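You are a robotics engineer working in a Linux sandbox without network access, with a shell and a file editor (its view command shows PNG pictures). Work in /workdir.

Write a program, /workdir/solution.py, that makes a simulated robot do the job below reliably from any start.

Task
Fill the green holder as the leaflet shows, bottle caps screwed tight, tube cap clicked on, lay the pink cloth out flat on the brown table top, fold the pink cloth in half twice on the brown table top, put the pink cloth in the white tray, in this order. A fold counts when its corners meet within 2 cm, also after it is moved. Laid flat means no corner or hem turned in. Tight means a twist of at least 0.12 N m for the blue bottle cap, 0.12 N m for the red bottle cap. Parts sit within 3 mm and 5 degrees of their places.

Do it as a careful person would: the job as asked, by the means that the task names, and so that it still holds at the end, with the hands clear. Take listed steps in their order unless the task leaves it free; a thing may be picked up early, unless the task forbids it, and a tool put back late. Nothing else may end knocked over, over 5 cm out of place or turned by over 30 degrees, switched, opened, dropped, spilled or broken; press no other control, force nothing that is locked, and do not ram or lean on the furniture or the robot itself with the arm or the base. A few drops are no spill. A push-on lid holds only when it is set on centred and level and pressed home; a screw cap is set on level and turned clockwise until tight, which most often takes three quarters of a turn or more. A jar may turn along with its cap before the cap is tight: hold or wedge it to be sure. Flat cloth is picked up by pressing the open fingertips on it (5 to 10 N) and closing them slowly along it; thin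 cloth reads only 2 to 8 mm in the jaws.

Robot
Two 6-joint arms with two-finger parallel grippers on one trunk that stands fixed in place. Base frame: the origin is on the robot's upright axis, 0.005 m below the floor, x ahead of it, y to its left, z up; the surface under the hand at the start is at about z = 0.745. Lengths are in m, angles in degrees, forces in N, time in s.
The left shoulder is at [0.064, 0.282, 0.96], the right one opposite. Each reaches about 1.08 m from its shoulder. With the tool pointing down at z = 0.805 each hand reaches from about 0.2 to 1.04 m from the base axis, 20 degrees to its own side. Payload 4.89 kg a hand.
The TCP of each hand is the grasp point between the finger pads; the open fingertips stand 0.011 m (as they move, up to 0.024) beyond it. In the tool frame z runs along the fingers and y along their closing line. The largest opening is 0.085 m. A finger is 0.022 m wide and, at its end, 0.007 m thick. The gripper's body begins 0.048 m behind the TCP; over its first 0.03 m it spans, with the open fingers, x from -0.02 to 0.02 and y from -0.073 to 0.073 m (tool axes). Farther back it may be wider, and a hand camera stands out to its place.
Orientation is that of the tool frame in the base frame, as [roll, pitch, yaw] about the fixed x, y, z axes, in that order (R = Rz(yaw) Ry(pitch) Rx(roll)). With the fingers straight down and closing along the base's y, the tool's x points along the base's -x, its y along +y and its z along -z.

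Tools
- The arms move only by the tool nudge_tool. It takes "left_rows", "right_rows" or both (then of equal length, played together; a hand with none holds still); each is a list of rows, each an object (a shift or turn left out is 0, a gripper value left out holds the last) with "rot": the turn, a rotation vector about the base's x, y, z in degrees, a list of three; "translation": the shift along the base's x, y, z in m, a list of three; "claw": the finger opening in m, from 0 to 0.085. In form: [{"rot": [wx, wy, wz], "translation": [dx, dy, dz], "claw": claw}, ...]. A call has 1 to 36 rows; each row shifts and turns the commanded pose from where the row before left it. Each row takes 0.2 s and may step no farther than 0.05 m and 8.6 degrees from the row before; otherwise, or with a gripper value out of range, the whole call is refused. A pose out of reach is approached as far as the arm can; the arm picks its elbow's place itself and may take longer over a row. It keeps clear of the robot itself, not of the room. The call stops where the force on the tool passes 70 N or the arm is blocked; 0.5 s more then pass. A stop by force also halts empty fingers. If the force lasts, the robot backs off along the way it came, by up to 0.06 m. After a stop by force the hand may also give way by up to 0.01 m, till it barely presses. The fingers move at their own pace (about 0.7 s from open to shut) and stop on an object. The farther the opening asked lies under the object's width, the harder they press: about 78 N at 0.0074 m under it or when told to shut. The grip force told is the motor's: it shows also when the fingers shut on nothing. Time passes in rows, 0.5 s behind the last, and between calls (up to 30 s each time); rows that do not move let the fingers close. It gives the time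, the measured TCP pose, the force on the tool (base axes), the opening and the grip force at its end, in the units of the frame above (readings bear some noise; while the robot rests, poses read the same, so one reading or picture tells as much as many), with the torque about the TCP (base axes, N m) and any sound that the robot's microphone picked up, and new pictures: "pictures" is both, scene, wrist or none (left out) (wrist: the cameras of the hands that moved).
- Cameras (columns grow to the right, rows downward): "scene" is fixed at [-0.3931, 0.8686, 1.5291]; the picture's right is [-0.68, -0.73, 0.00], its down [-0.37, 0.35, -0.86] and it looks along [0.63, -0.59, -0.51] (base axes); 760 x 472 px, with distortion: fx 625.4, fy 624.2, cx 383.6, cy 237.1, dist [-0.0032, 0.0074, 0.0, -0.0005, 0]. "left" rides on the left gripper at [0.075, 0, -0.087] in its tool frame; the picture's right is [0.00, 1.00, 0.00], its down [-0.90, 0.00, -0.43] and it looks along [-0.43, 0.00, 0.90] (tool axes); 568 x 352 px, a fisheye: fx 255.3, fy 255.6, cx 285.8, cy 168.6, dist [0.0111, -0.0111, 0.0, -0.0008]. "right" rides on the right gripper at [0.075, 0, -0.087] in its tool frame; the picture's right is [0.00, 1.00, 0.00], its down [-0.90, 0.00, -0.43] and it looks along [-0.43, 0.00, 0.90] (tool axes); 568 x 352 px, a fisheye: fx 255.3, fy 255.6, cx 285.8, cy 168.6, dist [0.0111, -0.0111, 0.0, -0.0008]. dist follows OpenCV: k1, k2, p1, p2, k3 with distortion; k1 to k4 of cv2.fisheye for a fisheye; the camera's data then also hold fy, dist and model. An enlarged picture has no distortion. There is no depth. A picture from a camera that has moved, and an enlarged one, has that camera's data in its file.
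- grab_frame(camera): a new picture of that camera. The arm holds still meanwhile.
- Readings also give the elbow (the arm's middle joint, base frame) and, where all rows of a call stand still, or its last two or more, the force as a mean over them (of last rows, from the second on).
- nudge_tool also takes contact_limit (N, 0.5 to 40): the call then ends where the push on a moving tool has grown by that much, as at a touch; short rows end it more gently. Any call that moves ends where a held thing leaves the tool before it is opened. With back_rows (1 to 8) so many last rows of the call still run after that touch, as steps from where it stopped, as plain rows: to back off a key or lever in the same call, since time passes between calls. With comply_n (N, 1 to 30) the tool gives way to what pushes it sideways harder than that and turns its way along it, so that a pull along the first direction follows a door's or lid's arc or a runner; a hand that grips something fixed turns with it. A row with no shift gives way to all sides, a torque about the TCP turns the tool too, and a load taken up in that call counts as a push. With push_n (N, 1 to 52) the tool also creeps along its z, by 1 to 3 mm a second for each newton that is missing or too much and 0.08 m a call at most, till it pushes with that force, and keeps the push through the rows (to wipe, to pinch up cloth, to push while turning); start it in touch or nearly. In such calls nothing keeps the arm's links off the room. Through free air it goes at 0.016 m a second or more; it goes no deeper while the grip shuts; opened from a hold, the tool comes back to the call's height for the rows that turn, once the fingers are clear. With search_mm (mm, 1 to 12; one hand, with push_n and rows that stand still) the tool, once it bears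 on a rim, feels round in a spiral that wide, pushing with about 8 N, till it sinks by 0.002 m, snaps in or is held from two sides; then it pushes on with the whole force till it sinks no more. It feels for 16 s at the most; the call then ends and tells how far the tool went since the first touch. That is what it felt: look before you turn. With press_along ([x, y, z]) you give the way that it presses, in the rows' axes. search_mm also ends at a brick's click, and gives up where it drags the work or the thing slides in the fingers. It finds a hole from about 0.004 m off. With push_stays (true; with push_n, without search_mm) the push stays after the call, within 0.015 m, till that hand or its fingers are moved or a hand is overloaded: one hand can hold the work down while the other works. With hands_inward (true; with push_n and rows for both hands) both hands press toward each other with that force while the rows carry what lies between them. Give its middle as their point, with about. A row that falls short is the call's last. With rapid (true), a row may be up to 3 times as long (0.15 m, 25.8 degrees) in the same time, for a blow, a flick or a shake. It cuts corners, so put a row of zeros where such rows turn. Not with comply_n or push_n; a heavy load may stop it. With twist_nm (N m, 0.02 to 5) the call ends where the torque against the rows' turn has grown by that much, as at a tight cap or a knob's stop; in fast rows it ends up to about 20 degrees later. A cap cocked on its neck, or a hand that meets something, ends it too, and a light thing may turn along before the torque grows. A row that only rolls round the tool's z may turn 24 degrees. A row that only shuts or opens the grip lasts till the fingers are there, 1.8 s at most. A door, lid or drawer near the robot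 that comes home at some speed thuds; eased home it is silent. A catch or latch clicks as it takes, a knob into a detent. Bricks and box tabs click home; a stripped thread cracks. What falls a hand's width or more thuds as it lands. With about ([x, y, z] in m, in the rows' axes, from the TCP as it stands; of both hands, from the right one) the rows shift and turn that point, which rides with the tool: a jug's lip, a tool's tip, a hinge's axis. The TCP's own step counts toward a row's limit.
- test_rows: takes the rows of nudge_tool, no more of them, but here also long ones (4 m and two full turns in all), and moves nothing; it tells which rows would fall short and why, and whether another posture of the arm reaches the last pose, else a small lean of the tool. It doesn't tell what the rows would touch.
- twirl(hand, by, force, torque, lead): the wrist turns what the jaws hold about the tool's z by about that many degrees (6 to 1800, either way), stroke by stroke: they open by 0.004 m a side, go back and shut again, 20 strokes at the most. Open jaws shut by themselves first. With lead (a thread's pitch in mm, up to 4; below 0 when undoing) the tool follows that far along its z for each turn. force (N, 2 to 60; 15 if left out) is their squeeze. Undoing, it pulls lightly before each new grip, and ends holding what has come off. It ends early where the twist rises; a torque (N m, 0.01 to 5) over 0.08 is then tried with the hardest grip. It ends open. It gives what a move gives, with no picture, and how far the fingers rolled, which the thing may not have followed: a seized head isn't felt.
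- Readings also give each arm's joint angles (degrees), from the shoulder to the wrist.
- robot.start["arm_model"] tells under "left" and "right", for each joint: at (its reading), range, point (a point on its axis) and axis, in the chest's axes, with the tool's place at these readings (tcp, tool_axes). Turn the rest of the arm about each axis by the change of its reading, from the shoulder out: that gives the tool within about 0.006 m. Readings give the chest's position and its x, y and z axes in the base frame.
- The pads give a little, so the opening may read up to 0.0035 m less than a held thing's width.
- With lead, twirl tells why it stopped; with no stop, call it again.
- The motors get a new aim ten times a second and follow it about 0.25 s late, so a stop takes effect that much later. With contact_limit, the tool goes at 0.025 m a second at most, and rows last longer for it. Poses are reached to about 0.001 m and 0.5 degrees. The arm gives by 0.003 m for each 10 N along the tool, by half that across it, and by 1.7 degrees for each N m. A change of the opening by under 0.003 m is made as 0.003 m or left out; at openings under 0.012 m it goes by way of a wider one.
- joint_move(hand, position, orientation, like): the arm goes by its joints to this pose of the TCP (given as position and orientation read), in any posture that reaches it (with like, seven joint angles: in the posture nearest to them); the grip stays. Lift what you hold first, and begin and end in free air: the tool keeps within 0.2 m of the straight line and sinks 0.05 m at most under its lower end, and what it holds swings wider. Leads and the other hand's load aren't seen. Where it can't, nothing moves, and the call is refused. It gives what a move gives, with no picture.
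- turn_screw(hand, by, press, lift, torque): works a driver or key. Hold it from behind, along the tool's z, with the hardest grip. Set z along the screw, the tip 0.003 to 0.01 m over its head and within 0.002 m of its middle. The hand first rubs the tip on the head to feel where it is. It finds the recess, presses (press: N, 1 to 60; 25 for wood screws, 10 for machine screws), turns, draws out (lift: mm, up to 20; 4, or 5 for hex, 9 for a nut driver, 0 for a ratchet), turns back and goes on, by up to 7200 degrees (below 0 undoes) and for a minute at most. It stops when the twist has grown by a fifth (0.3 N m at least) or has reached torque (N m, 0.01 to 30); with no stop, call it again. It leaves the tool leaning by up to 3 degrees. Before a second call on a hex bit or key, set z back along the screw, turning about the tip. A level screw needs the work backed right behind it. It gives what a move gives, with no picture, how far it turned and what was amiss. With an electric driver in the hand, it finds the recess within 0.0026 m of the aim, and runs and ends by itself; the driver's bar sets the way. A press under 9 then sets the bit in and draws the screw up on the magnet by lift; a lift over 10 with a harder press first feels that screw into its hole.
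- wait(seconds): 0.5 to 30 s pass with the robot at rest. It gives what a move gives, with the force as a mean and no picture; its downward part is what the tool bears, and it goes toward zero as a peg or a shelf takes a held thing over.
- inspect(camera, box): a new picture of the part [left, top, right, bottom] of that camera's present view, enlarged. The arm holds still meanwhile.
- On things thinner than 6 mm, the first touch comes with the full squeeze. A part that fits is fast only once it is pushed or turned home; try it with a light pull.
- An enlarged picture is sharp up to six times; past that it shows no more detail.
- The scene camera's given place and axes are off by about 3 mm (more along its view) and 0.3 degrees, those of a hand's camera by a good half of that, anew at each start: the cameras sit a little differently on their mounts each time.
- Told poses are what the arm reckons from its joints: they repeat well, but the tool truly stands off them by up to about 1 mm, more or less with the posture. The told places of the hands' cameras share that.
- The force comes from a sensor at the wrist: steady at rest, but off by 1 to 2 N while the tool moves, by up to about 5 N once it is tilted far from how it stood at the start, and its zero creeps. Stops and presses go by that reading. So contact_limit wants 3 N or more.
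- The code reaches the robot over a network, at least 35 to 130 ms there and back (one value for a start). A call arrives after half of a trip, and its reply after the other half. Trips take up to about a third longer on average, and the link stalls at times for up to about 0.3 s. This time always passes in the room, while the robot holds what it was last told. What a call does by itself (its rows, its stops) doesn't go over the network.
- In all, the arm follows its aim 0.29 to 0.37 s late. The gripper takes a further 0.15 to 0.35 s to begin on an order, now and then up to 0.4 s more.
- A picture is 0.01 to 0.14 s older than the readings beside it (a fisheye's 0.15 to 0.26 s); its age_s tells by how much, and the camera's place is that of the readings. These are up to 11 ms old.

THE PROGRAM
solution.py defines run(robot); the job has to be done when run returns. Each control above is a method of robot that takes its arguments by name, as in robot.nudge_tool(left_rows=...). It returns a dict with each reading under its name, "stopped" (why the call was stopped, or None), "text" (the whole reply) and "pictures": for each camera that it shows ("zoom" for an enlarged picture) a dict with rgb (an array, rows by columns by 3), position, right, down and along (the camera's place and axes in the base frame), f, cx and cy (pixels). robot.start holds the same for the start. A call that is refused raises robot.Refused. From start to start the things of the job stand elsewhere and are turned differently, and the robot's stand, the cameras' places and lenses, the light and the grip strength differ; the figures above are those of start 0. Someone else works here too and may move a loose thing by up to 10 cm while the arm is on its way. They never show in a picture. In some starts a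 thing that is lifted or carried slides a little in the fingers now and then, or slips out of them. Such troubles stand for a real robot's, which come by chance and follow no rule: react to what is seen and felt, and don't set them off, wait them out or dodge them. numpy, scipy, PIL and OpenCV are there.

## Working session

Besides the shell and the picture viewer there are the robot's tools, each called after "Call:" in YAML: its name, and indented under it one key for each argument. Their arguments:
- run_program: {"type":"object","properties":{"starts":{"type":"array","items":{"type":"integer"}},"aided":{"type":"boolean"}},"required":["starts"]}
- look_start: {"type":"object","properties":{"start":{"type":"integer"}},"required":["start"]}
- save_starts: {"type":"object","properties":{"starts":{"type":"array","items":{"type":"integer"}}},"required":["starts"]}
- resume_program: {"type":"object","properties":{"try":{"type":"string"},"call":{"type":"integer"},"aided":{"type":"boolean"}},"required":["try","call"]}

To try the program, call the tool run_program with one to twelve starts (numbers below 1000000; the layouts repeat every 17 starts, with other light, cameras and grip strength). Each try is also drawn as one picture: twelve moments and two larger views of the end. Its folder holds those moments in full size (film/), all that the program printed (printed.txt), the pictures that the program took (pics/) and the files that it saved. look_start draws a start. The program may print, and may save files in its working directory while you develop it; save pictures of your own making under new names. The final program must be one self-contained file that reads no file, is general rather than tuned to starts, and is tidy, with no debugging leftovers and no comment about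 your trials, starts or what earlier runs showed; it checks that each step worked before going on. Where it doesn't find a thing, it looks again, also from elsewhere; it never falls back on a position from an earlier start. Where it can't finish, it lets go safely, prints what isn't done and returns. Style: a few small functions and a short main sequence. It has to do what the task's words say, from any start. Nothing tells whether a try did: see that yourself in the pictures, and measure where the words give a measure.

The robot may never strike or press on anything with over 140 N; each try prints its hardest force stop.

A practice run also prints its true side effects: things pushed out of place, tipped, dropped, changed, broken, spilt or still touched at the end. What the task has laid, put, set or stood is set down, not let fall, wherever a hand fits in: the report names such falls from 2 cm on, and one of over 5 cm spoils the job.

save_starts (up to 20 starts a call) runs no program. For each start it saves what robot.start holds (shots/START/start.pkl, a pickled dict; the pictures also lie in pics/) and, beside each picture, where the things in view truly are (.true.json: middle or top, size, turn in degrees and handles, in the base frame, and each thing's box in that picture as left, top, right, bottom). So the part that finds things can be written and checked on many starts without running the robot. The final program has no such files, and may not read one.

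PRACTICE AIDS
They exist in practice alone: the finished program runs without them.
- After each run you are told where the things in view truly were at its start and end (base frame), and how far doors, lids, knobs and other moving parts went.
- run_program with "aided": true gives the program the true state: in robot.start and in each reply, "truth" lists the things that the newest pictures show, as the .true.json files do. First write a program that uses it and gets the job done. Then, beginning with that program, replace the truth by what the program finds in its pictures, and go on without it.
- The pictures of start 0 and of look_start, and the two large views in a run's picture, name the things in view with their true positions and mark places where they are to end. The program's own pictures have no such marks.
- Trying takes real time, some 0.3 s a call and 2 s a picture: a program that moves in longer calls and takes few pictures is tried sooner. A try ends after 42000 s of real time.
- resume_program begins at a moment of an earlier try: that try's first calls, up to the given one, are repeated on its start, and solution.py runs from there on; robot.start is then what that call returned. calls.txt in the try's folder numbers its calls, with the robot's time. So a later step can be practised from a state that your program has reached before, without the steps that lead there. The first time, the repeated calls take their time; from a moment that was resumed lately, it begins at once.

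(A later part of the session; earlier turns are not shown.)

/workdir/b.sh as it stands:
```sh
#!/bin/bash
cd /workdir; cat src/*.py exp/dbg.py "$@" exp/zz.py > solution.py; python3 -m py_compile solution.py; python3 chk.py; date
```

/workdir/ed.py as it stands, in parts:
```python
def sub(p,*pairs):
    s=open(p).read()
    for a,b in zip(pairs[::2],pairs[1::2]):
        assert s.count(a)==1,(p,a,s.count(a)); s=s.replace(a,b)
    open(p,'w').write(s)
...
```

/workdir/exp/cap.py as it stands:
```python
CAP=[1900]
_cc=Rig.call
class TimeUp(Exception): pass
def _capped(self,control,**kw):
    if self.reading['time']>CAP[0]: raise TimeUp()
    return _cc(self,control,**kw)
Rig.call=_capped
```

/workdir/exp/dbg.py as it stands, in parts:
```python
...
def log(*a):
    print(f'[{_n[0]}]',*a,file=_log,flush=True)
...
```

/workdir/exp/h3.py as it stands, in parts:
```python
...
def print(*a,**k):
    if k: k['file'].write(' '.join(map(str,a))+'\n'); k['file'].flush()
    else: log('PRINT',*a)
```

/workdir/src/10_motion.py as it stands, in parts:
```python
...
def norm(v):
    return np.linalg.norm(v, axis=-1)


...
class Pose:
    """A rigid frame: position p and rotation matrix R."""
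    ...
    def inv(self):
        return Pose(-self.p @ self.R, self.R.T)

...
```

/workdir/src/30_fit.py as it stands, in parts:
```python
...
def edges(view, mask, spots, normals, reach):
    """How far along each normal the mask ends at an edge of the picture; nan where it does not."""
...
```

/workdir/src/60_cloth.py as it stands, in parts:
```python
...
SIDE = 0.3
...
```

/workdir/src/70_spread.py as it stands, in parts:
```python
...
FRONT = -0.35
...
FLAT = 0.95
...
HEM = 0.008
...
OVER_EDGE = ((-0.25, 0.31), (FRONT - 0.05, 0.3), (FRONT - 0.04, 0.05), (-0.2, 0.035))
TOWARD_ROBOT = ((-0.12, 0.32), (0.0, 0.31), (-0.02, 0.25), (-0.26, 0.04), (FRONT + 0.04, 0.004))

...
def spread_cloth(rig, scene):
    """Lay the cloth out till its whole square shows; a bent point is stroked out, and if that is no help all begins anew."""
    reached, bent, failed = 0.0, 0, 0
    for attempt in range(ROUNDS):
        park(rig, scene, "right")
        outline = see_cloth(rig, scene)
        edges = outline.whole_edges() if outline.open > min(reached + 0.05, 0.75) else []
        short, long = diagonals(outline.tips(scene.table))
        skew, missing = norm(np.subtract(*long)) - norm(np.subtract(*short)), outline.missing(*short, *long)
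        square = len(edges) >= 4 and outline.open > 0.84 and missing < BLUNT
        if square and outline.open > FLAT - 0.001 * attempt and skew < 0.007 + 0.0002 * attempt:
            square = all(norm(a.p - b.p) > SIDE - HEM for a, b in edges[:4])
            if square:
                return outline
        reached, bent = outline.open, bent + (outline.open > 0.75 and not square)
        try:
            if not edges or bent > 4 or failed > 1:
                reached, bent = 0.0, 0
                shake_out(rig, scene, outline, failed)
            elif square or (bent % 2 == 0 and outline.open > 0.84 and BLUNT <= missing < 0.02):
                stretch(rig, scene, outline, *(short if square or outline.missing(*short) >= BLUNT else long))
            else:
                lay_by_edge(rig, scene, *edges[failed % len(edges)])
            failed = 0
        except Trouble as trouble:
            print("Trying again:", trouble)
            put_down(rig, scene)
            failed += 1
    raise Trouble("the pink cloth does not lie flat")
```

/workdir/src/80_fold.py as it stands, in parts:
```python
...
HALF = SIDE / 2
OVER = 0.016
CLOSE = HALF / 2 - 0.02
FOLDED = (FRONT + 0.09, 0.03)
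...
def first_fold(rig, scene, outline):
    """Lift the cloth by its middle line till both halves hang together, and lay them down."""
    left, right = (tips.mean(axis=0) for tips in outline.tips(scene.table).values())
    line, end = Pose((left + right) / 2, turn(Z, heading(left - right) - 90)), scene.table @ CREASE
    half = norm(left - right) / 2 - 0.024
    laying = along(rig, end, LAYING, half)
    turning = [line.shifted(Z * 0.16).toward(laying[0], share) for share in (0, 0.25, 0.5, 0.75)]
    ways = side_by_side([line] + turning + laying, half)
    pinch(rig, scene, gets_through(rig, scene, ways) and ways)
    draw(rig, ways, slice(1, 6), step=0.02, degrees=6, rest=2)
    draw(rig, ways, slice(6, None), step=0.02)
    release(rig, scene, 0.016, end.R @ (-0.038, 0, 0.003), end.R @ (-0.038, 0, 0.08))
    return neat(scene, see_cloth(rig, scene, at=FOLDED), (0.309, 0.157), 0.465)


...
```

```bash
cd /workdir; python3 cs.py '104*' | cut -c1-330; grep -h -E "LEAFLET" runs/104*/log.txt | tr '\n' ' '; for d in runs/104*; do echo $d $(grep -E "REL (fold2|slid|tray)" $d/log.txt | sed -E 's/.*REL (\w+).*max ([0-9]+).*/\1:\2/') $(grep SPINE $d/log.txt | cut -d' ' -f3-) $(grep "REL fold1" $d/log.txt | sed -E 's/.*fold1 (.*) near.*/\1/'); done
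```

```text
104_start160 [0.8240 KIT@191 0.30e0 SHAKE 0.28e0 0.40e0 0.84e2 EDGE 0.85e2 EDGE 0.87e2 EDGE 0.90e4 STR 0.96e4 STR 0.97e4 STR 0.92e4 STR 0.96e4 STR 0.98e4 FLAT@325(skew -9) 0.49e2 
     @338 fold1 [[-3,1,1],[-3,4,1]] near [-0.3654  0.0955] w0.002,0.002 L46 0.17e0 0.25e0 
     @359 fold2 [[0,-4,-3],[5,3,-3],[-2,0,2],[-4,1,5]] max 12 [-0.3343  0.0862] sb3.5 sb6.5 L46 slid12 0.25e0 spineTrue [0.9] 0.25e0 w0.0035,0.0035 L46 0.25e0 
     @409 tray [[0,-3,-3],[6,3,-3],[-2,0,2],[-3,1,4]] max 11 [-0.2168 -0.2535] sb1.5 sb5.5
104_start164 [0.7761 KIT@176 0.32e0 SHAKE 0.25e0 0.27e0 0.34e0 SHAKE 0.40e0 0.43e1 0.87e2 EDGE 0.90e2 STR 0.97e2 EDGE 0.94e4 STR 0.96e4 STR 0.98e4 STR 0.99e4 FLAT@322(skew 1) 0.49e2 
     @335 fold1 [[-3,-2,8],[-4,2,10]] near [-0.3655  0.0957] w0.0023,0.0023 L36 0.18e0 0.26e0 
     @358 fold2 [[6,2,-5],[1,-4,-2],[-2,1,1],[-6,0,6]] max 16 [-0.3342  0.0897] sb5.0 sb7.5 L37 slid15 0.25e0 spineTrue [0.8] 0.25e0 w0.004,0.0036 L37 0.26e0 
     @412 tray [[9,2,-3],[0,-4,-1],[-2,2,0],[-6,0,5]] max 17 [-0.2206 -0.2511] sb2.5 sb0.5
104_start165 [0.8868 KIT@170 0.40e0 SHAKE 0.33e0 0.41e2 0.79e3 EDGE 0.78e3 EDGE 0.79e3 EDGE 0.85e2 STR 0.85e3 SHAKE 0.49e0 0.57e1 0.82e2 EDGE 0.88e2 EDGE 0.88e3 EDGE 0.92e4 STR 0.95e4 FLAT@368(skew -11) 0.47e2 
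     @381 fold1 [[-1,1,15],[-9,-1,16]] near [-0.3637  0.094 ] w0.0024,0.002 L50 0.17e0 0.25e0 
     @401 fold2 [[6,3,-7],[-6,-8,-2],[1,3,1],[-1,2,8]] max 17 [-0.3346  0.0811] sb8.5 sb9.5 L51 slid17 0.25e0 spineTrue [1.2] 0.25e0 w0.0032,0.0036 L51 0.26e0 
     @450 tray [[6,3,-5],[-8,-8,0],[1,2,0],[1,3,6]] max 19 [-0.2141 -0.2535] sb17.0 sb5.5
104_start166 [0.8117 KIT@169 0.27e0 SHAKE 0.36e0 0.50e2 0.82e2 EDGE 0.78e3 EDGE !y to the cloth 0.36e0 SHAKE 0.33e0 0.45e1 0.56e1 EDGE 0.90e4 STR 0.95e4 STR 0.96e4 STR 0.98e4 FLAT@335(skew -7) 0.49e2 
     @348 fold1 [[-4,0,3],[-4,1,1]] near [-0.3635  0.0961] w0.0024,0.0024 L46 0.18e0 0.25e0 
     @369 fold2 [[5,3,-1],[-2,-4,-1],[0,1,0],[-4,1,2]] max 10 [-0.3317  0.0966] sb5.0 sb6.5 L41 slid13 0.25e0 spineTrue [0.8] 0.25e0 w0.0036,0.0036 L46 0.25e0 
     @420 tray [[7,3,-1],[-4,-5,-1],[-1,1,0],[-3,1,2]] max 14 [-0.2129 -0.2527] sb0.5 sb0.5
104_start167 [0.8580 KIT@217 0.28e0 SHAKE 0.34e0 0.54e2 0.80e2 EDGE 0.90e4 STR 0.95e4 STR 0.96e4 STR 0.99e4 FLAT@314(skew -10) 0.50e2 
     @327 fold1 [[-1,4,4],[-3,1,6]] near [-0.3646  0.0953] w0.002,0.0023 L51 0.18e0 0.25e0 
     @347 fold2 [[-1,2,-3],[-2,0,-1],[0,-3,1],[3,1,3]] max 7 [-0.3355  0.0847] sb5.5 sb7.5 L51 slid13 0.25e0 spineTrue [1.1] 0.25e0 w0.0035,0.0035 L51 0.25e0 
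     @395 tray [[-2,2,-3],[-3,0,-1],[-1,-3,1],[6,2,4]] max 11 [-0.2254 -0.2477] sb6.0 sb8.0
104_start168 [0.8008 KIT@170 0.31e0 SHAKE 0.32e0 0.28e1 0.77e2 EDGE 0.77e2 EDGE 0.78e2 EDGE 0.79e2 EDGE 0.79e2 SHAKE 0.36e0 0.51e0 0.86e4 EDGE 0.90e4 STR 0.94e4 STR 0.96e4 FLAT@346(skew 3) 0.49e2 
     @359 fold1 [[-2,4,6],[-3,4,7]] near [-0.3623  0.0968] w0.0024,0.0024 L46 0.17e0 0.25e0 
     @380 fold2 [[-1,-1,-2],[1,3,-2],[2,-2,0],[-1,1,4]] max 7 [-0.3305  0.0902] sb8.0 sb5.5 L41 slid9 0.25e0 spineTrue [1.7] 0.25e0 w0.004,0.004 L46 0.25e0 
     @431 tray [[0,0,-1],[3,3,-1],[2,-2,0],[-6,-1,3]] max 11 [-0.2145 -0.251 ] sb1.5 sb0.0
104_start169 [0.9141 KIT@169 0.29e0 SHAKE 0.42e0 0.34e1 0.74e2 EDGE 0.89e2 EDGE 0.89e4 STR 0.96e4 FLAT@260(skew -8) 0.48e2 
     @273 fold1 [[-4,0,9],[1,-2,1]] near [-0.3628  0.0962] w0.0024,0.0024 L51 0.17e0 0.25e0 
     @293 fold2 [[-1,-3,-3],[3,3,-2],[0,-1,0],[-2,0,6]] max 10 [-0.3314  0.0908] sb4.5 sb6.5 L51 slid8 0.25e0 spineTrue [0.7] 0.25e0 w0.004,0.004 L51 0.26e0 
     @341 tray [[0,-2,-4],[3,2,-3],[0,0,1],[-2,1,6]] max 10 [-0.2233 -0.2477] sb1.5 sb6.0
104_start170 [0.7629 KIT@170 0.32e0 SHAKE 0.40e0 0.45e1 0.90e4 STR 0.98e4 FLAT@222(skew -5) 0.50e2 
     @235 fold1 [[1,2,6],[1,0,3]] near [-0.3622  0.0978] w0.0023,0.0023 L41 0.18e0 0.25e0 
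     @257 fold2 [[-1,1,-4],[0,2,0],[1,-2,1],[0,0,4]] max 8 [-0.3289  0.1001] sb7.0 sb4.5 L37 slid5 0.25e0 spineTrue [0.8] 0.25e0 w0.0043,0.0039 L41 0.25e0 
     @310 tray [[0,1,-4],[-1,1,0],[0,-2,1],[0,0,3]] max 7 [-0.2228 -0.2468] sb2.0 sb0.5
104_start171 [0.9089 KIT@211 0.20e0 SHAKE 0.23e0 0.25e0 0.23e0 0.36e1 0.62e2 EDGE 0.91e2 EDGE 0.91e4 STR 0.96e4 STR 0.95e4 STR 0.98e4 FLAT@335(skew -7) 0.49e2 
     @348 fold1 [[-1,3,2],[-1,2,1]] near [-0.3634  0.0981] w0.0023,0.0023 L51 0.17e0 0.25e0 
     @368 fold2 [[1,4,-2],[-1,-4,-1],[-1,-1,1],[1,2,3]] max 8 [-0.3343  0.0859] sb7.5 sb7.0 L51 slid11 0.25e0 spineTrue [0.7] 0.25e0 w0.004,0.0036 L51 0.25e0 
     @416 tray [[0,3,-1],[-3,-5,-1],[-1,-1,1],[4,2,2]] max 10 [-0.2211 -0.2517] sb8.5 sb9.5
104_start172 [0.8314 KIT@169 0.33e0 SHAKE 0.41e0 0.54e2 0.88e4 STR 0.99e4 FLAT@227(skew -3) 0.49e2 
     @240 fold1 [[-3,0,3],[-4,1,3]] near [-0.3648  0.0948] w0.0024,0.0024 L46 0.18e0 0.25e0 
     @261 fold2 [[2,1,-5],[-4,-4,-3],[2,1,2],[-1,1,6]] max 10 [-0.3336  0.0961] sb7.0 sb2.5 L51 slid29 0.25e0 spineFalse [6.7] !ers slid apart 0.25e0 SHAKE 0.34e0 0.40e0 0.70e0 SHAKE 0.33e0 0.46e2 0.89e4 EDGE 0.90e4 STR 0.96e4 FLAT@376(skew -5) 0.49e2 
     @389 fold1 [[0,1,2],[-1,2,10]] near [-0.3634  0.0963] w0.0024,0.0024 L46 0.20e0 0.25e0 
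     @410 fold2 [[2,0,-13],[-4,-3,-2],[1,1,5],[2,2,9]] max 22 [-0.3648  0.0798] sb5.5 sb4.0 0.25e0 w0.004,0.0035 L46 0.25e0 
     @449 tray [[0,1,-7],[-5,-4,1],[0,-1,2],[5,4,5]] max 14 [-0.2221 -0.251 ] sb11.5 sb7.0
[13] LEAFLET [-0.0011  0.0055] -0.7 [13] LEAFLET [0.0003 0.0214] -0.8 [13] LEAFLET [-0.0018 -0.0016] -0.1 [13] LEAFLET [ 0.0035 -0.0062] 0.5 [13] LEAFLET [-0.0012 -0.0057] -0.0 [13] LEAFLET [0.001  0.0096] 0.9 [13] LEAFLET [-0.0018  0.0028] 0.8 [13] LEAFLET [ 0.003  -0.0007] 0.9 [13] LEAFLET [0.004  0.0027] 0.1 [13] LEAFLET [0.0033 0.0013] 0.1 runs/104_start160 fold2:12 slid:12 tray:11 True [0.9] [[-3, 1, 1], [-3, 4, 1]]
runs/104_start164 fold2:16 slid:15 tray:17 True [0.8] [[-3, -2, 8], [-4, 2, 10]]
runs/104_start165 fold2:17 slid:17 tray:19 True [1.2] [[-1, 1, 15], [-9, -1, 16]]
runs/104_start166 fold2:10 slid:13 tray:14 True [0.8] [[-4, 0, 3], [-4, 1, 1]]
runs/104_start167 fold2:7 slid:13 tray:11 True [1.1] [[-1, 4, 4], [-3, 1, 6]]
runs/104_start168 fold2:7 slid:9 tray:11 True [1.7] [[-2, 4, 6], [-3, 4, 7]]
runs/104_start169 fold2:10 slid:8 tray:10 True [0.7] [[-4, 0, 9], [1, -2, 1]]
runs/104_start170 fold2:8 slid:5 tray:7 True [0.8] [[1, 2, 6], [1, 0, 3]]
runs/104_start171 fold2:8 slid:11 tray:10 True [0.7] [[-1, 3, 2], [-1, 2, 1]]
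runs/104_start172 fold2:10 slid:29 fold2:22 tray:14 False [6.7] [[-3, 0, 3], [-4, 1, 3]] [[0, 1, 2], [-1, 2, 10]]
```

View /workdir/runs/104_start165/film.png

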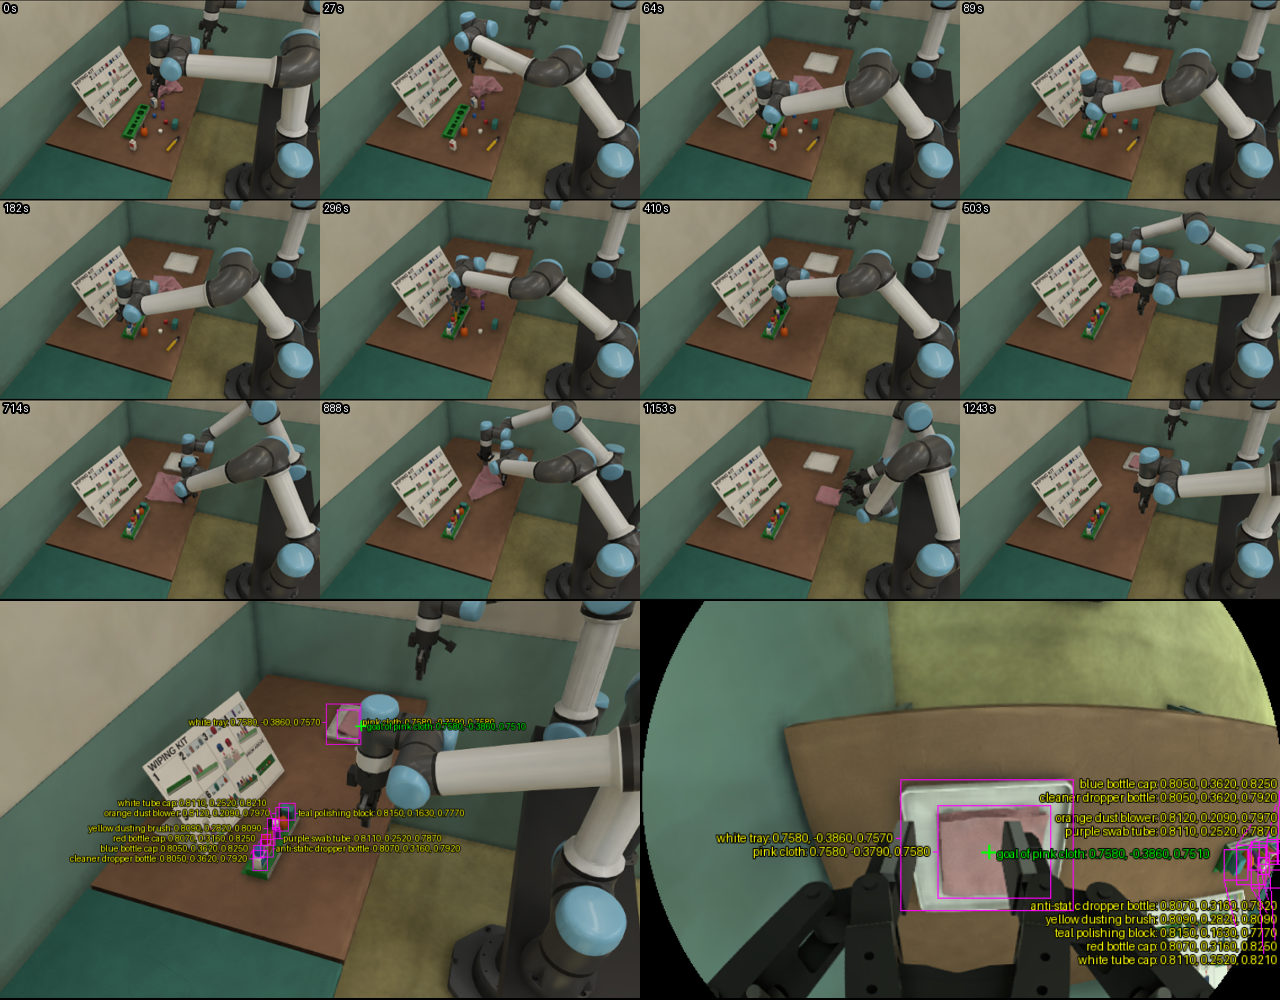

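```bash
cd /workdir && cat > bias.py <<'EOF'
import glob,re,sys,numpy as np
np.set_printoptions(precision=1,suppress=True,linewidth=200)
rows=[];flats=[]
for g in sys.argv[1:]:
  for f in sorted(glob.glob(f'runs/{g}/log.txt')):
    c=None;S={}
    for l in open(f):
        m=re.search(r'CLOTH +(\[\[.*\]\])',l)
        if m: c=np.array(eval(m[1]))*1000
        if ' FLAT ' in l and c is not None: S={'flat':c}; flats.append([c[:,0].min(),c[:,0].max(),c[:,2].max()])
        m=re.search(r'REL (fold1|fold2|tray)',l)
        if m and S:
            S[m[1]]=c
            if m[1]=='tray':
                o=np.argsort(S['fold1'][:,0]); pairs=[sorted(p,key=lambda i:S['flat'][i,0]) for p in (o[:2],o[2:])]   # [near half, far half]
                r=[]
                for st in ('fold1','fold2','tray'):
                    r+=[*(S[st][pairs[0][1]]-S[st][pairs[0][0]])[:2],*(S[st][pairs[1][1]]-S[st][pairs[1][0]])[:2]]
                    if st!='fold1': r+=[*(S[st][pairs[0]].mean(0)-S[st][pairs[1]].mean(0))[:2],np.ptp(S[st][:,2]),np.linalg.norm(S[st][:,None]-S[st],axis=2).max()]
                rows.append(r); print(f[5:-8].replace('_start','/'),' '.join(f'{v:3.0f}'+(' |' if i in(3,11) else '') for i,v in enumerate(r)))
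R=np.array(rows); print('cols: fold1 held(xy) free(xy) | fold2 held free held-free dz max | tray same'); print('mean',R.mean(0)); print('sd  ',R.std(0))
F=np.array(flats); print('flat minx',np.sort(F[:,0]).astype(int),'maxx',F[:,1].max(),'maxz',np.sort(F[:,2]).astype(int))
EOF
python3 bias.py '103*' '104*'
```

```text
103/136  -1  -1  -4   3 |  -1   1   5   7  -5  -2   6  11 |   0   1   6   5  -4   0   5   9
103/145   1   0  -2   1 |   1   2   5   3  -2   4  11  12 |   3   4   4   5   0   4   7  10
103/149  -1   6  -3   6 |   1   4  -1  -3  -4  -4  13  13 |   2   4   0  -2  -2  -3  13  13
103/150   2   2   0  -1 |   1   2   1   0  -2  -4  16  16 |   3   3   1   0   0  -4  12  12
103/152  -4   3  -7   1 |  -3   1  10   5   0   0   3  11 |  -1   2  10   6   2   1   5  12
103/153  -4  -1   1   3 |  -3   0  -3   4   1   0  11  11 |  -2  -1   1   4   2   0   7   7
103/155  -2   5  -1   3 |  -1   5  -1   4   1  -0   5   6 |   0   5   1   4   0   0   6   8
103/161   3   3  -4   0 |   2   3   0   3   0  -2   7   8 |   2   3   3   3  -2  -2   6   8
103/163  -4  -2  -8  15 |  -4  -2   6   8  -4   3   3  10 |  -4  -3   7   8  -4   2   1  11
104/160  -3   1  -3   4 |  -2   1   5   7  -6   0   8  12 |  -1   1   6   6  -6   0   6  11
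104/164  -3  -2  -4   2 |  -4  -1   6   6  -7   2  10  16 |  -4  -2   9   6  -8   2   8  17
104/165  -1   2  -9   0 |  -2  -1  11  12  -0   4  14  17 |   0   1  15  11   2   6  11  19
104/166  -4   0  -4   1 |  -4   0   6   7  -3   2   3   9 |  -2   0  11   8  -4   2   3  14
104/167  -1   4  -3   1 |   2   4   0   2   3  -1   6   7 |   8   5   1   2   4  -2   7  11
104/168  -2   4  -4   4 |  -3   3   2   4   0  -2   6   7 |  -8   1   3   3  -4  -3   4  11
104/169  -4   0  -1   2 |  -3   1   3   6  -2  -0   9  10 |  -2   1   3   5  -2   0   9  10
104/170   1   2   1   0 |   0   2  -1  -1   2  -2   8   8 |   0   2   1   0  -0  -2   7   7
104/171  -1   3  -1   2 |   2   3   2   8   0   0   5   8 |   4   2   2   8   3   1   3   9
104/172   0   1  -1   2 |   1   1   6   3   2   3  22  22 |   6   5   6   4   5   4  12  14
cols: fold1 held(xy) free(xy) | fold2 held free held-free dz max | tray same
mean [-1.5  1.6 -3.   2.6 -1.1  1.5  3.3  4.5 -1.3  0.   8.7 11.4  0.2  1.8  4.7  4.5 -0.8  0.4  6.9 11.2]
sd   [2.1 2.3 2.7 3.4 2.2 1.8 3.8 3.4 2.8 2.3 4.8 4.  3.6 2.2 4.  3.1 3.5 2.5 3.2 3.1]
flat minx [-362 -357 -350 -339 -337 -335 -334 -331 -330 -321 -320 -320 -319 -319 -316 -316 -316 -315 -314 -314 -312 -306] maxx 5.0 maxz [ 3  4  4  4  4  5  6  7  7  7  7  7  8  9 10 11 11 11 13 13 15 17]
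```

```bash
cd /workdir && cat > flatpos.py <<'EOF'
import glob,re,sys,numpy as np
for g in sys.argv[1:]:
  for f in sorted(glob.glob(f'runs/{g}/log.txt')):
    out=[];on=False
    for l in open(f):
        if '>> spread_cloth' in l: on=True
        if not on: continue
        m=re.search(r'>> (lay_by_edge|shake_out|stretch)',l)
        if m: out.append({'l':'E','s':'S'}[m[1][0]] if m[1]!='stretch' else 's')
        m=re.search(r'CLOTH +(\[\[.*\]\]) (\S+)',l)
        if m and float(m[2])>0.7: c=np.array(eval(m[1]))*1000; out.append(f'{float(m[2]):.2f}({-c[:,0].min():.0f},{-c[:,0].max():.0f})')
        if ' FLAT ' in l: print(f[5:-8].replace('_start','/'),' '.join(out[-14:])); out=[]; on=False
EOF
python3 flatpos.py '103*' '104*'
```

```text
103/136 S 0.77(332,47) E 0.91(311,21) s 0.98(320,11)
103/145 S 0.72(345,68) E 0.88(305,17) s 0.94(314,4) s 0.95(313,12) s 0.98(314,3) s 0.98(314,8)
103/149 E 0.80(334,56) E 0.81(334,56) S 0.87(342,56) E 0.87(298,8) s 0.88(315,-11) s 0.93(309,0) s 0.97(319,-3)
103/150 s 0.98(321,17) s 0.93(314,18) E S E 0.90(305,27) s 0.94(310,20) s 0.96(322,11) s 0.98(316,11)
103/152 s 0.99(322,15) s 0.99(318,16) s 0.99(319,11) s 0.97(313,13) s 0.98(320,11) s 0.97(313,11) s 0.99(316,7)
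103/153 S 0.72(351,72) E 0.72(351,72) S 0.90(334,50) s 0.97(337,34)
103/155 S 0.72(344,54) E 0.90(304,18) E 0.93(305,19) s 0.89(340,43) s 0.94(335,40)
103/156 s 0.90(307,6) E 0.93(308,18) s 0.94(305,13) s 0.95(311,11) s 0.91(326,35) S 0.87(333,53) s 0.96(339,38)
103/161 S 0.80(347,50) E 0.91(320,19) s 0.97(331,10) s 0.98(330,10)
103/162 0.76(336,45) E 0.86(308,13) E S 0.71(313,59) E 0.88(308,22) E 0.91(304,24) s 0.93(306,20) s 0.96(316,11)
103/163 S 0.84(356,45) s 0.97(362,22) E 0.87(317,23) s 0.81(298,19) E 0.89(308,24) s 0.92(308,13) s 0.97(312,14)
104/160 E 0.86(332,48) E 0.90(307,23) s 0.96(316,8) s 0.97(314,13) s 0.92(305,-3) s 0.96(304,6) s 0.99(306,-3)
104/164 S 0.86(336,61) E 0.89(294,21) s 0.97(309,17) E 0.93(305,19) s 0.95(310,20) s 0.98(318,12) s 0.99(314,14)
104/165 E 0.83(343,52) s 0.84(333,44) S 0.81(353,57) E 0.87(311,26) E 0.88(339,53) E 0.93(316,22) s 0.94(320,17)
104/166 S 0.82(340,49) E 0.78(309,25) E S E 0.89(308,25) s 0.96(318,13) s 0.95(316,20) s 1.00(319,13)
104/167 S 0.79(348,47) E 0.91(312,9) s 0.94(319,-7) s 0.97(318,3) s 0.99(321,-5)
104/168 E 0.76(331,52) E 0.76(328,51) E 0.77(326,50) S 0.84(335,52) E 0.89(307,24) s 0.94(316,13) s 0.96(315,16)
104/169 S 0.73(331,47) E 0.90(305,17) E 0.88(344,49) s 0.96(362,35)
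104/170 S 0.89(331,21) s 0.99(331,24)
104/171 S E 0.90(305,20) E 0.91(322,20) s 0.95(333,8) s 0.96(327,10) s 0.98(334,6)
104/172 S 0.88(343,44) s 0.99(357,25)
104/172 S S 0.88(334,55) E 0.89(337,47) s 0.96(350,29)
```

```bash
cd /workdir && python3 - <<'EOF'
from ed import *
sub('src/80_fold.py','''    line, end = Pose((left + right) / 2,''','''    right = right + scene.table.R[:, 0] * ALLOWANCE
    line, end = Pose((left + right) / 2,''',
'''CLOSE = HALF''','''# The first crease is aimed off the middle by this much at one end, since the layers creep as they pass the table's edge.
ALLOWANCE = 0.0025
CLOSE = HALF''')
sub('src/70_spread.py','(-0.26, 0.04), (FRONT + 0.04, 0.004))','(-0.25, 0.04), (FRONT + 0.052, 0.004))',
'''            square = all(norm(a.p - b.p) > SIDE - HEM for a, b in edges[:4])''',
'''            square = all(norm(a.p - b.p) > SIDE - HEM and scene.table.inv()(a.p)[0] > FRONT for a, b in edges[:4])''')
EOF
cat > exp/kit.py <<'EOF'
def fold_away(rig,scene): pass
EOF
./b.sh exp/k0.py exp/c0.py exp/h1.py exp/cap.py exp/kit.py; grep -l "left the tool" runs/*/log.txt | sed -E 's/.*start([0-9]+).*/\1/' | sort -nu | tr '\n' ' '
```

```text
UNDEF {'z', 'corners'}
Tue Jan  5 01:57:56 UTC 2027
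1 3 4 5 6 7 8 10 12 13 16 23 102 110 136 137 139 140 142 145 148 149 151 152 153 154 156 157 158 160 162 163 165 
```

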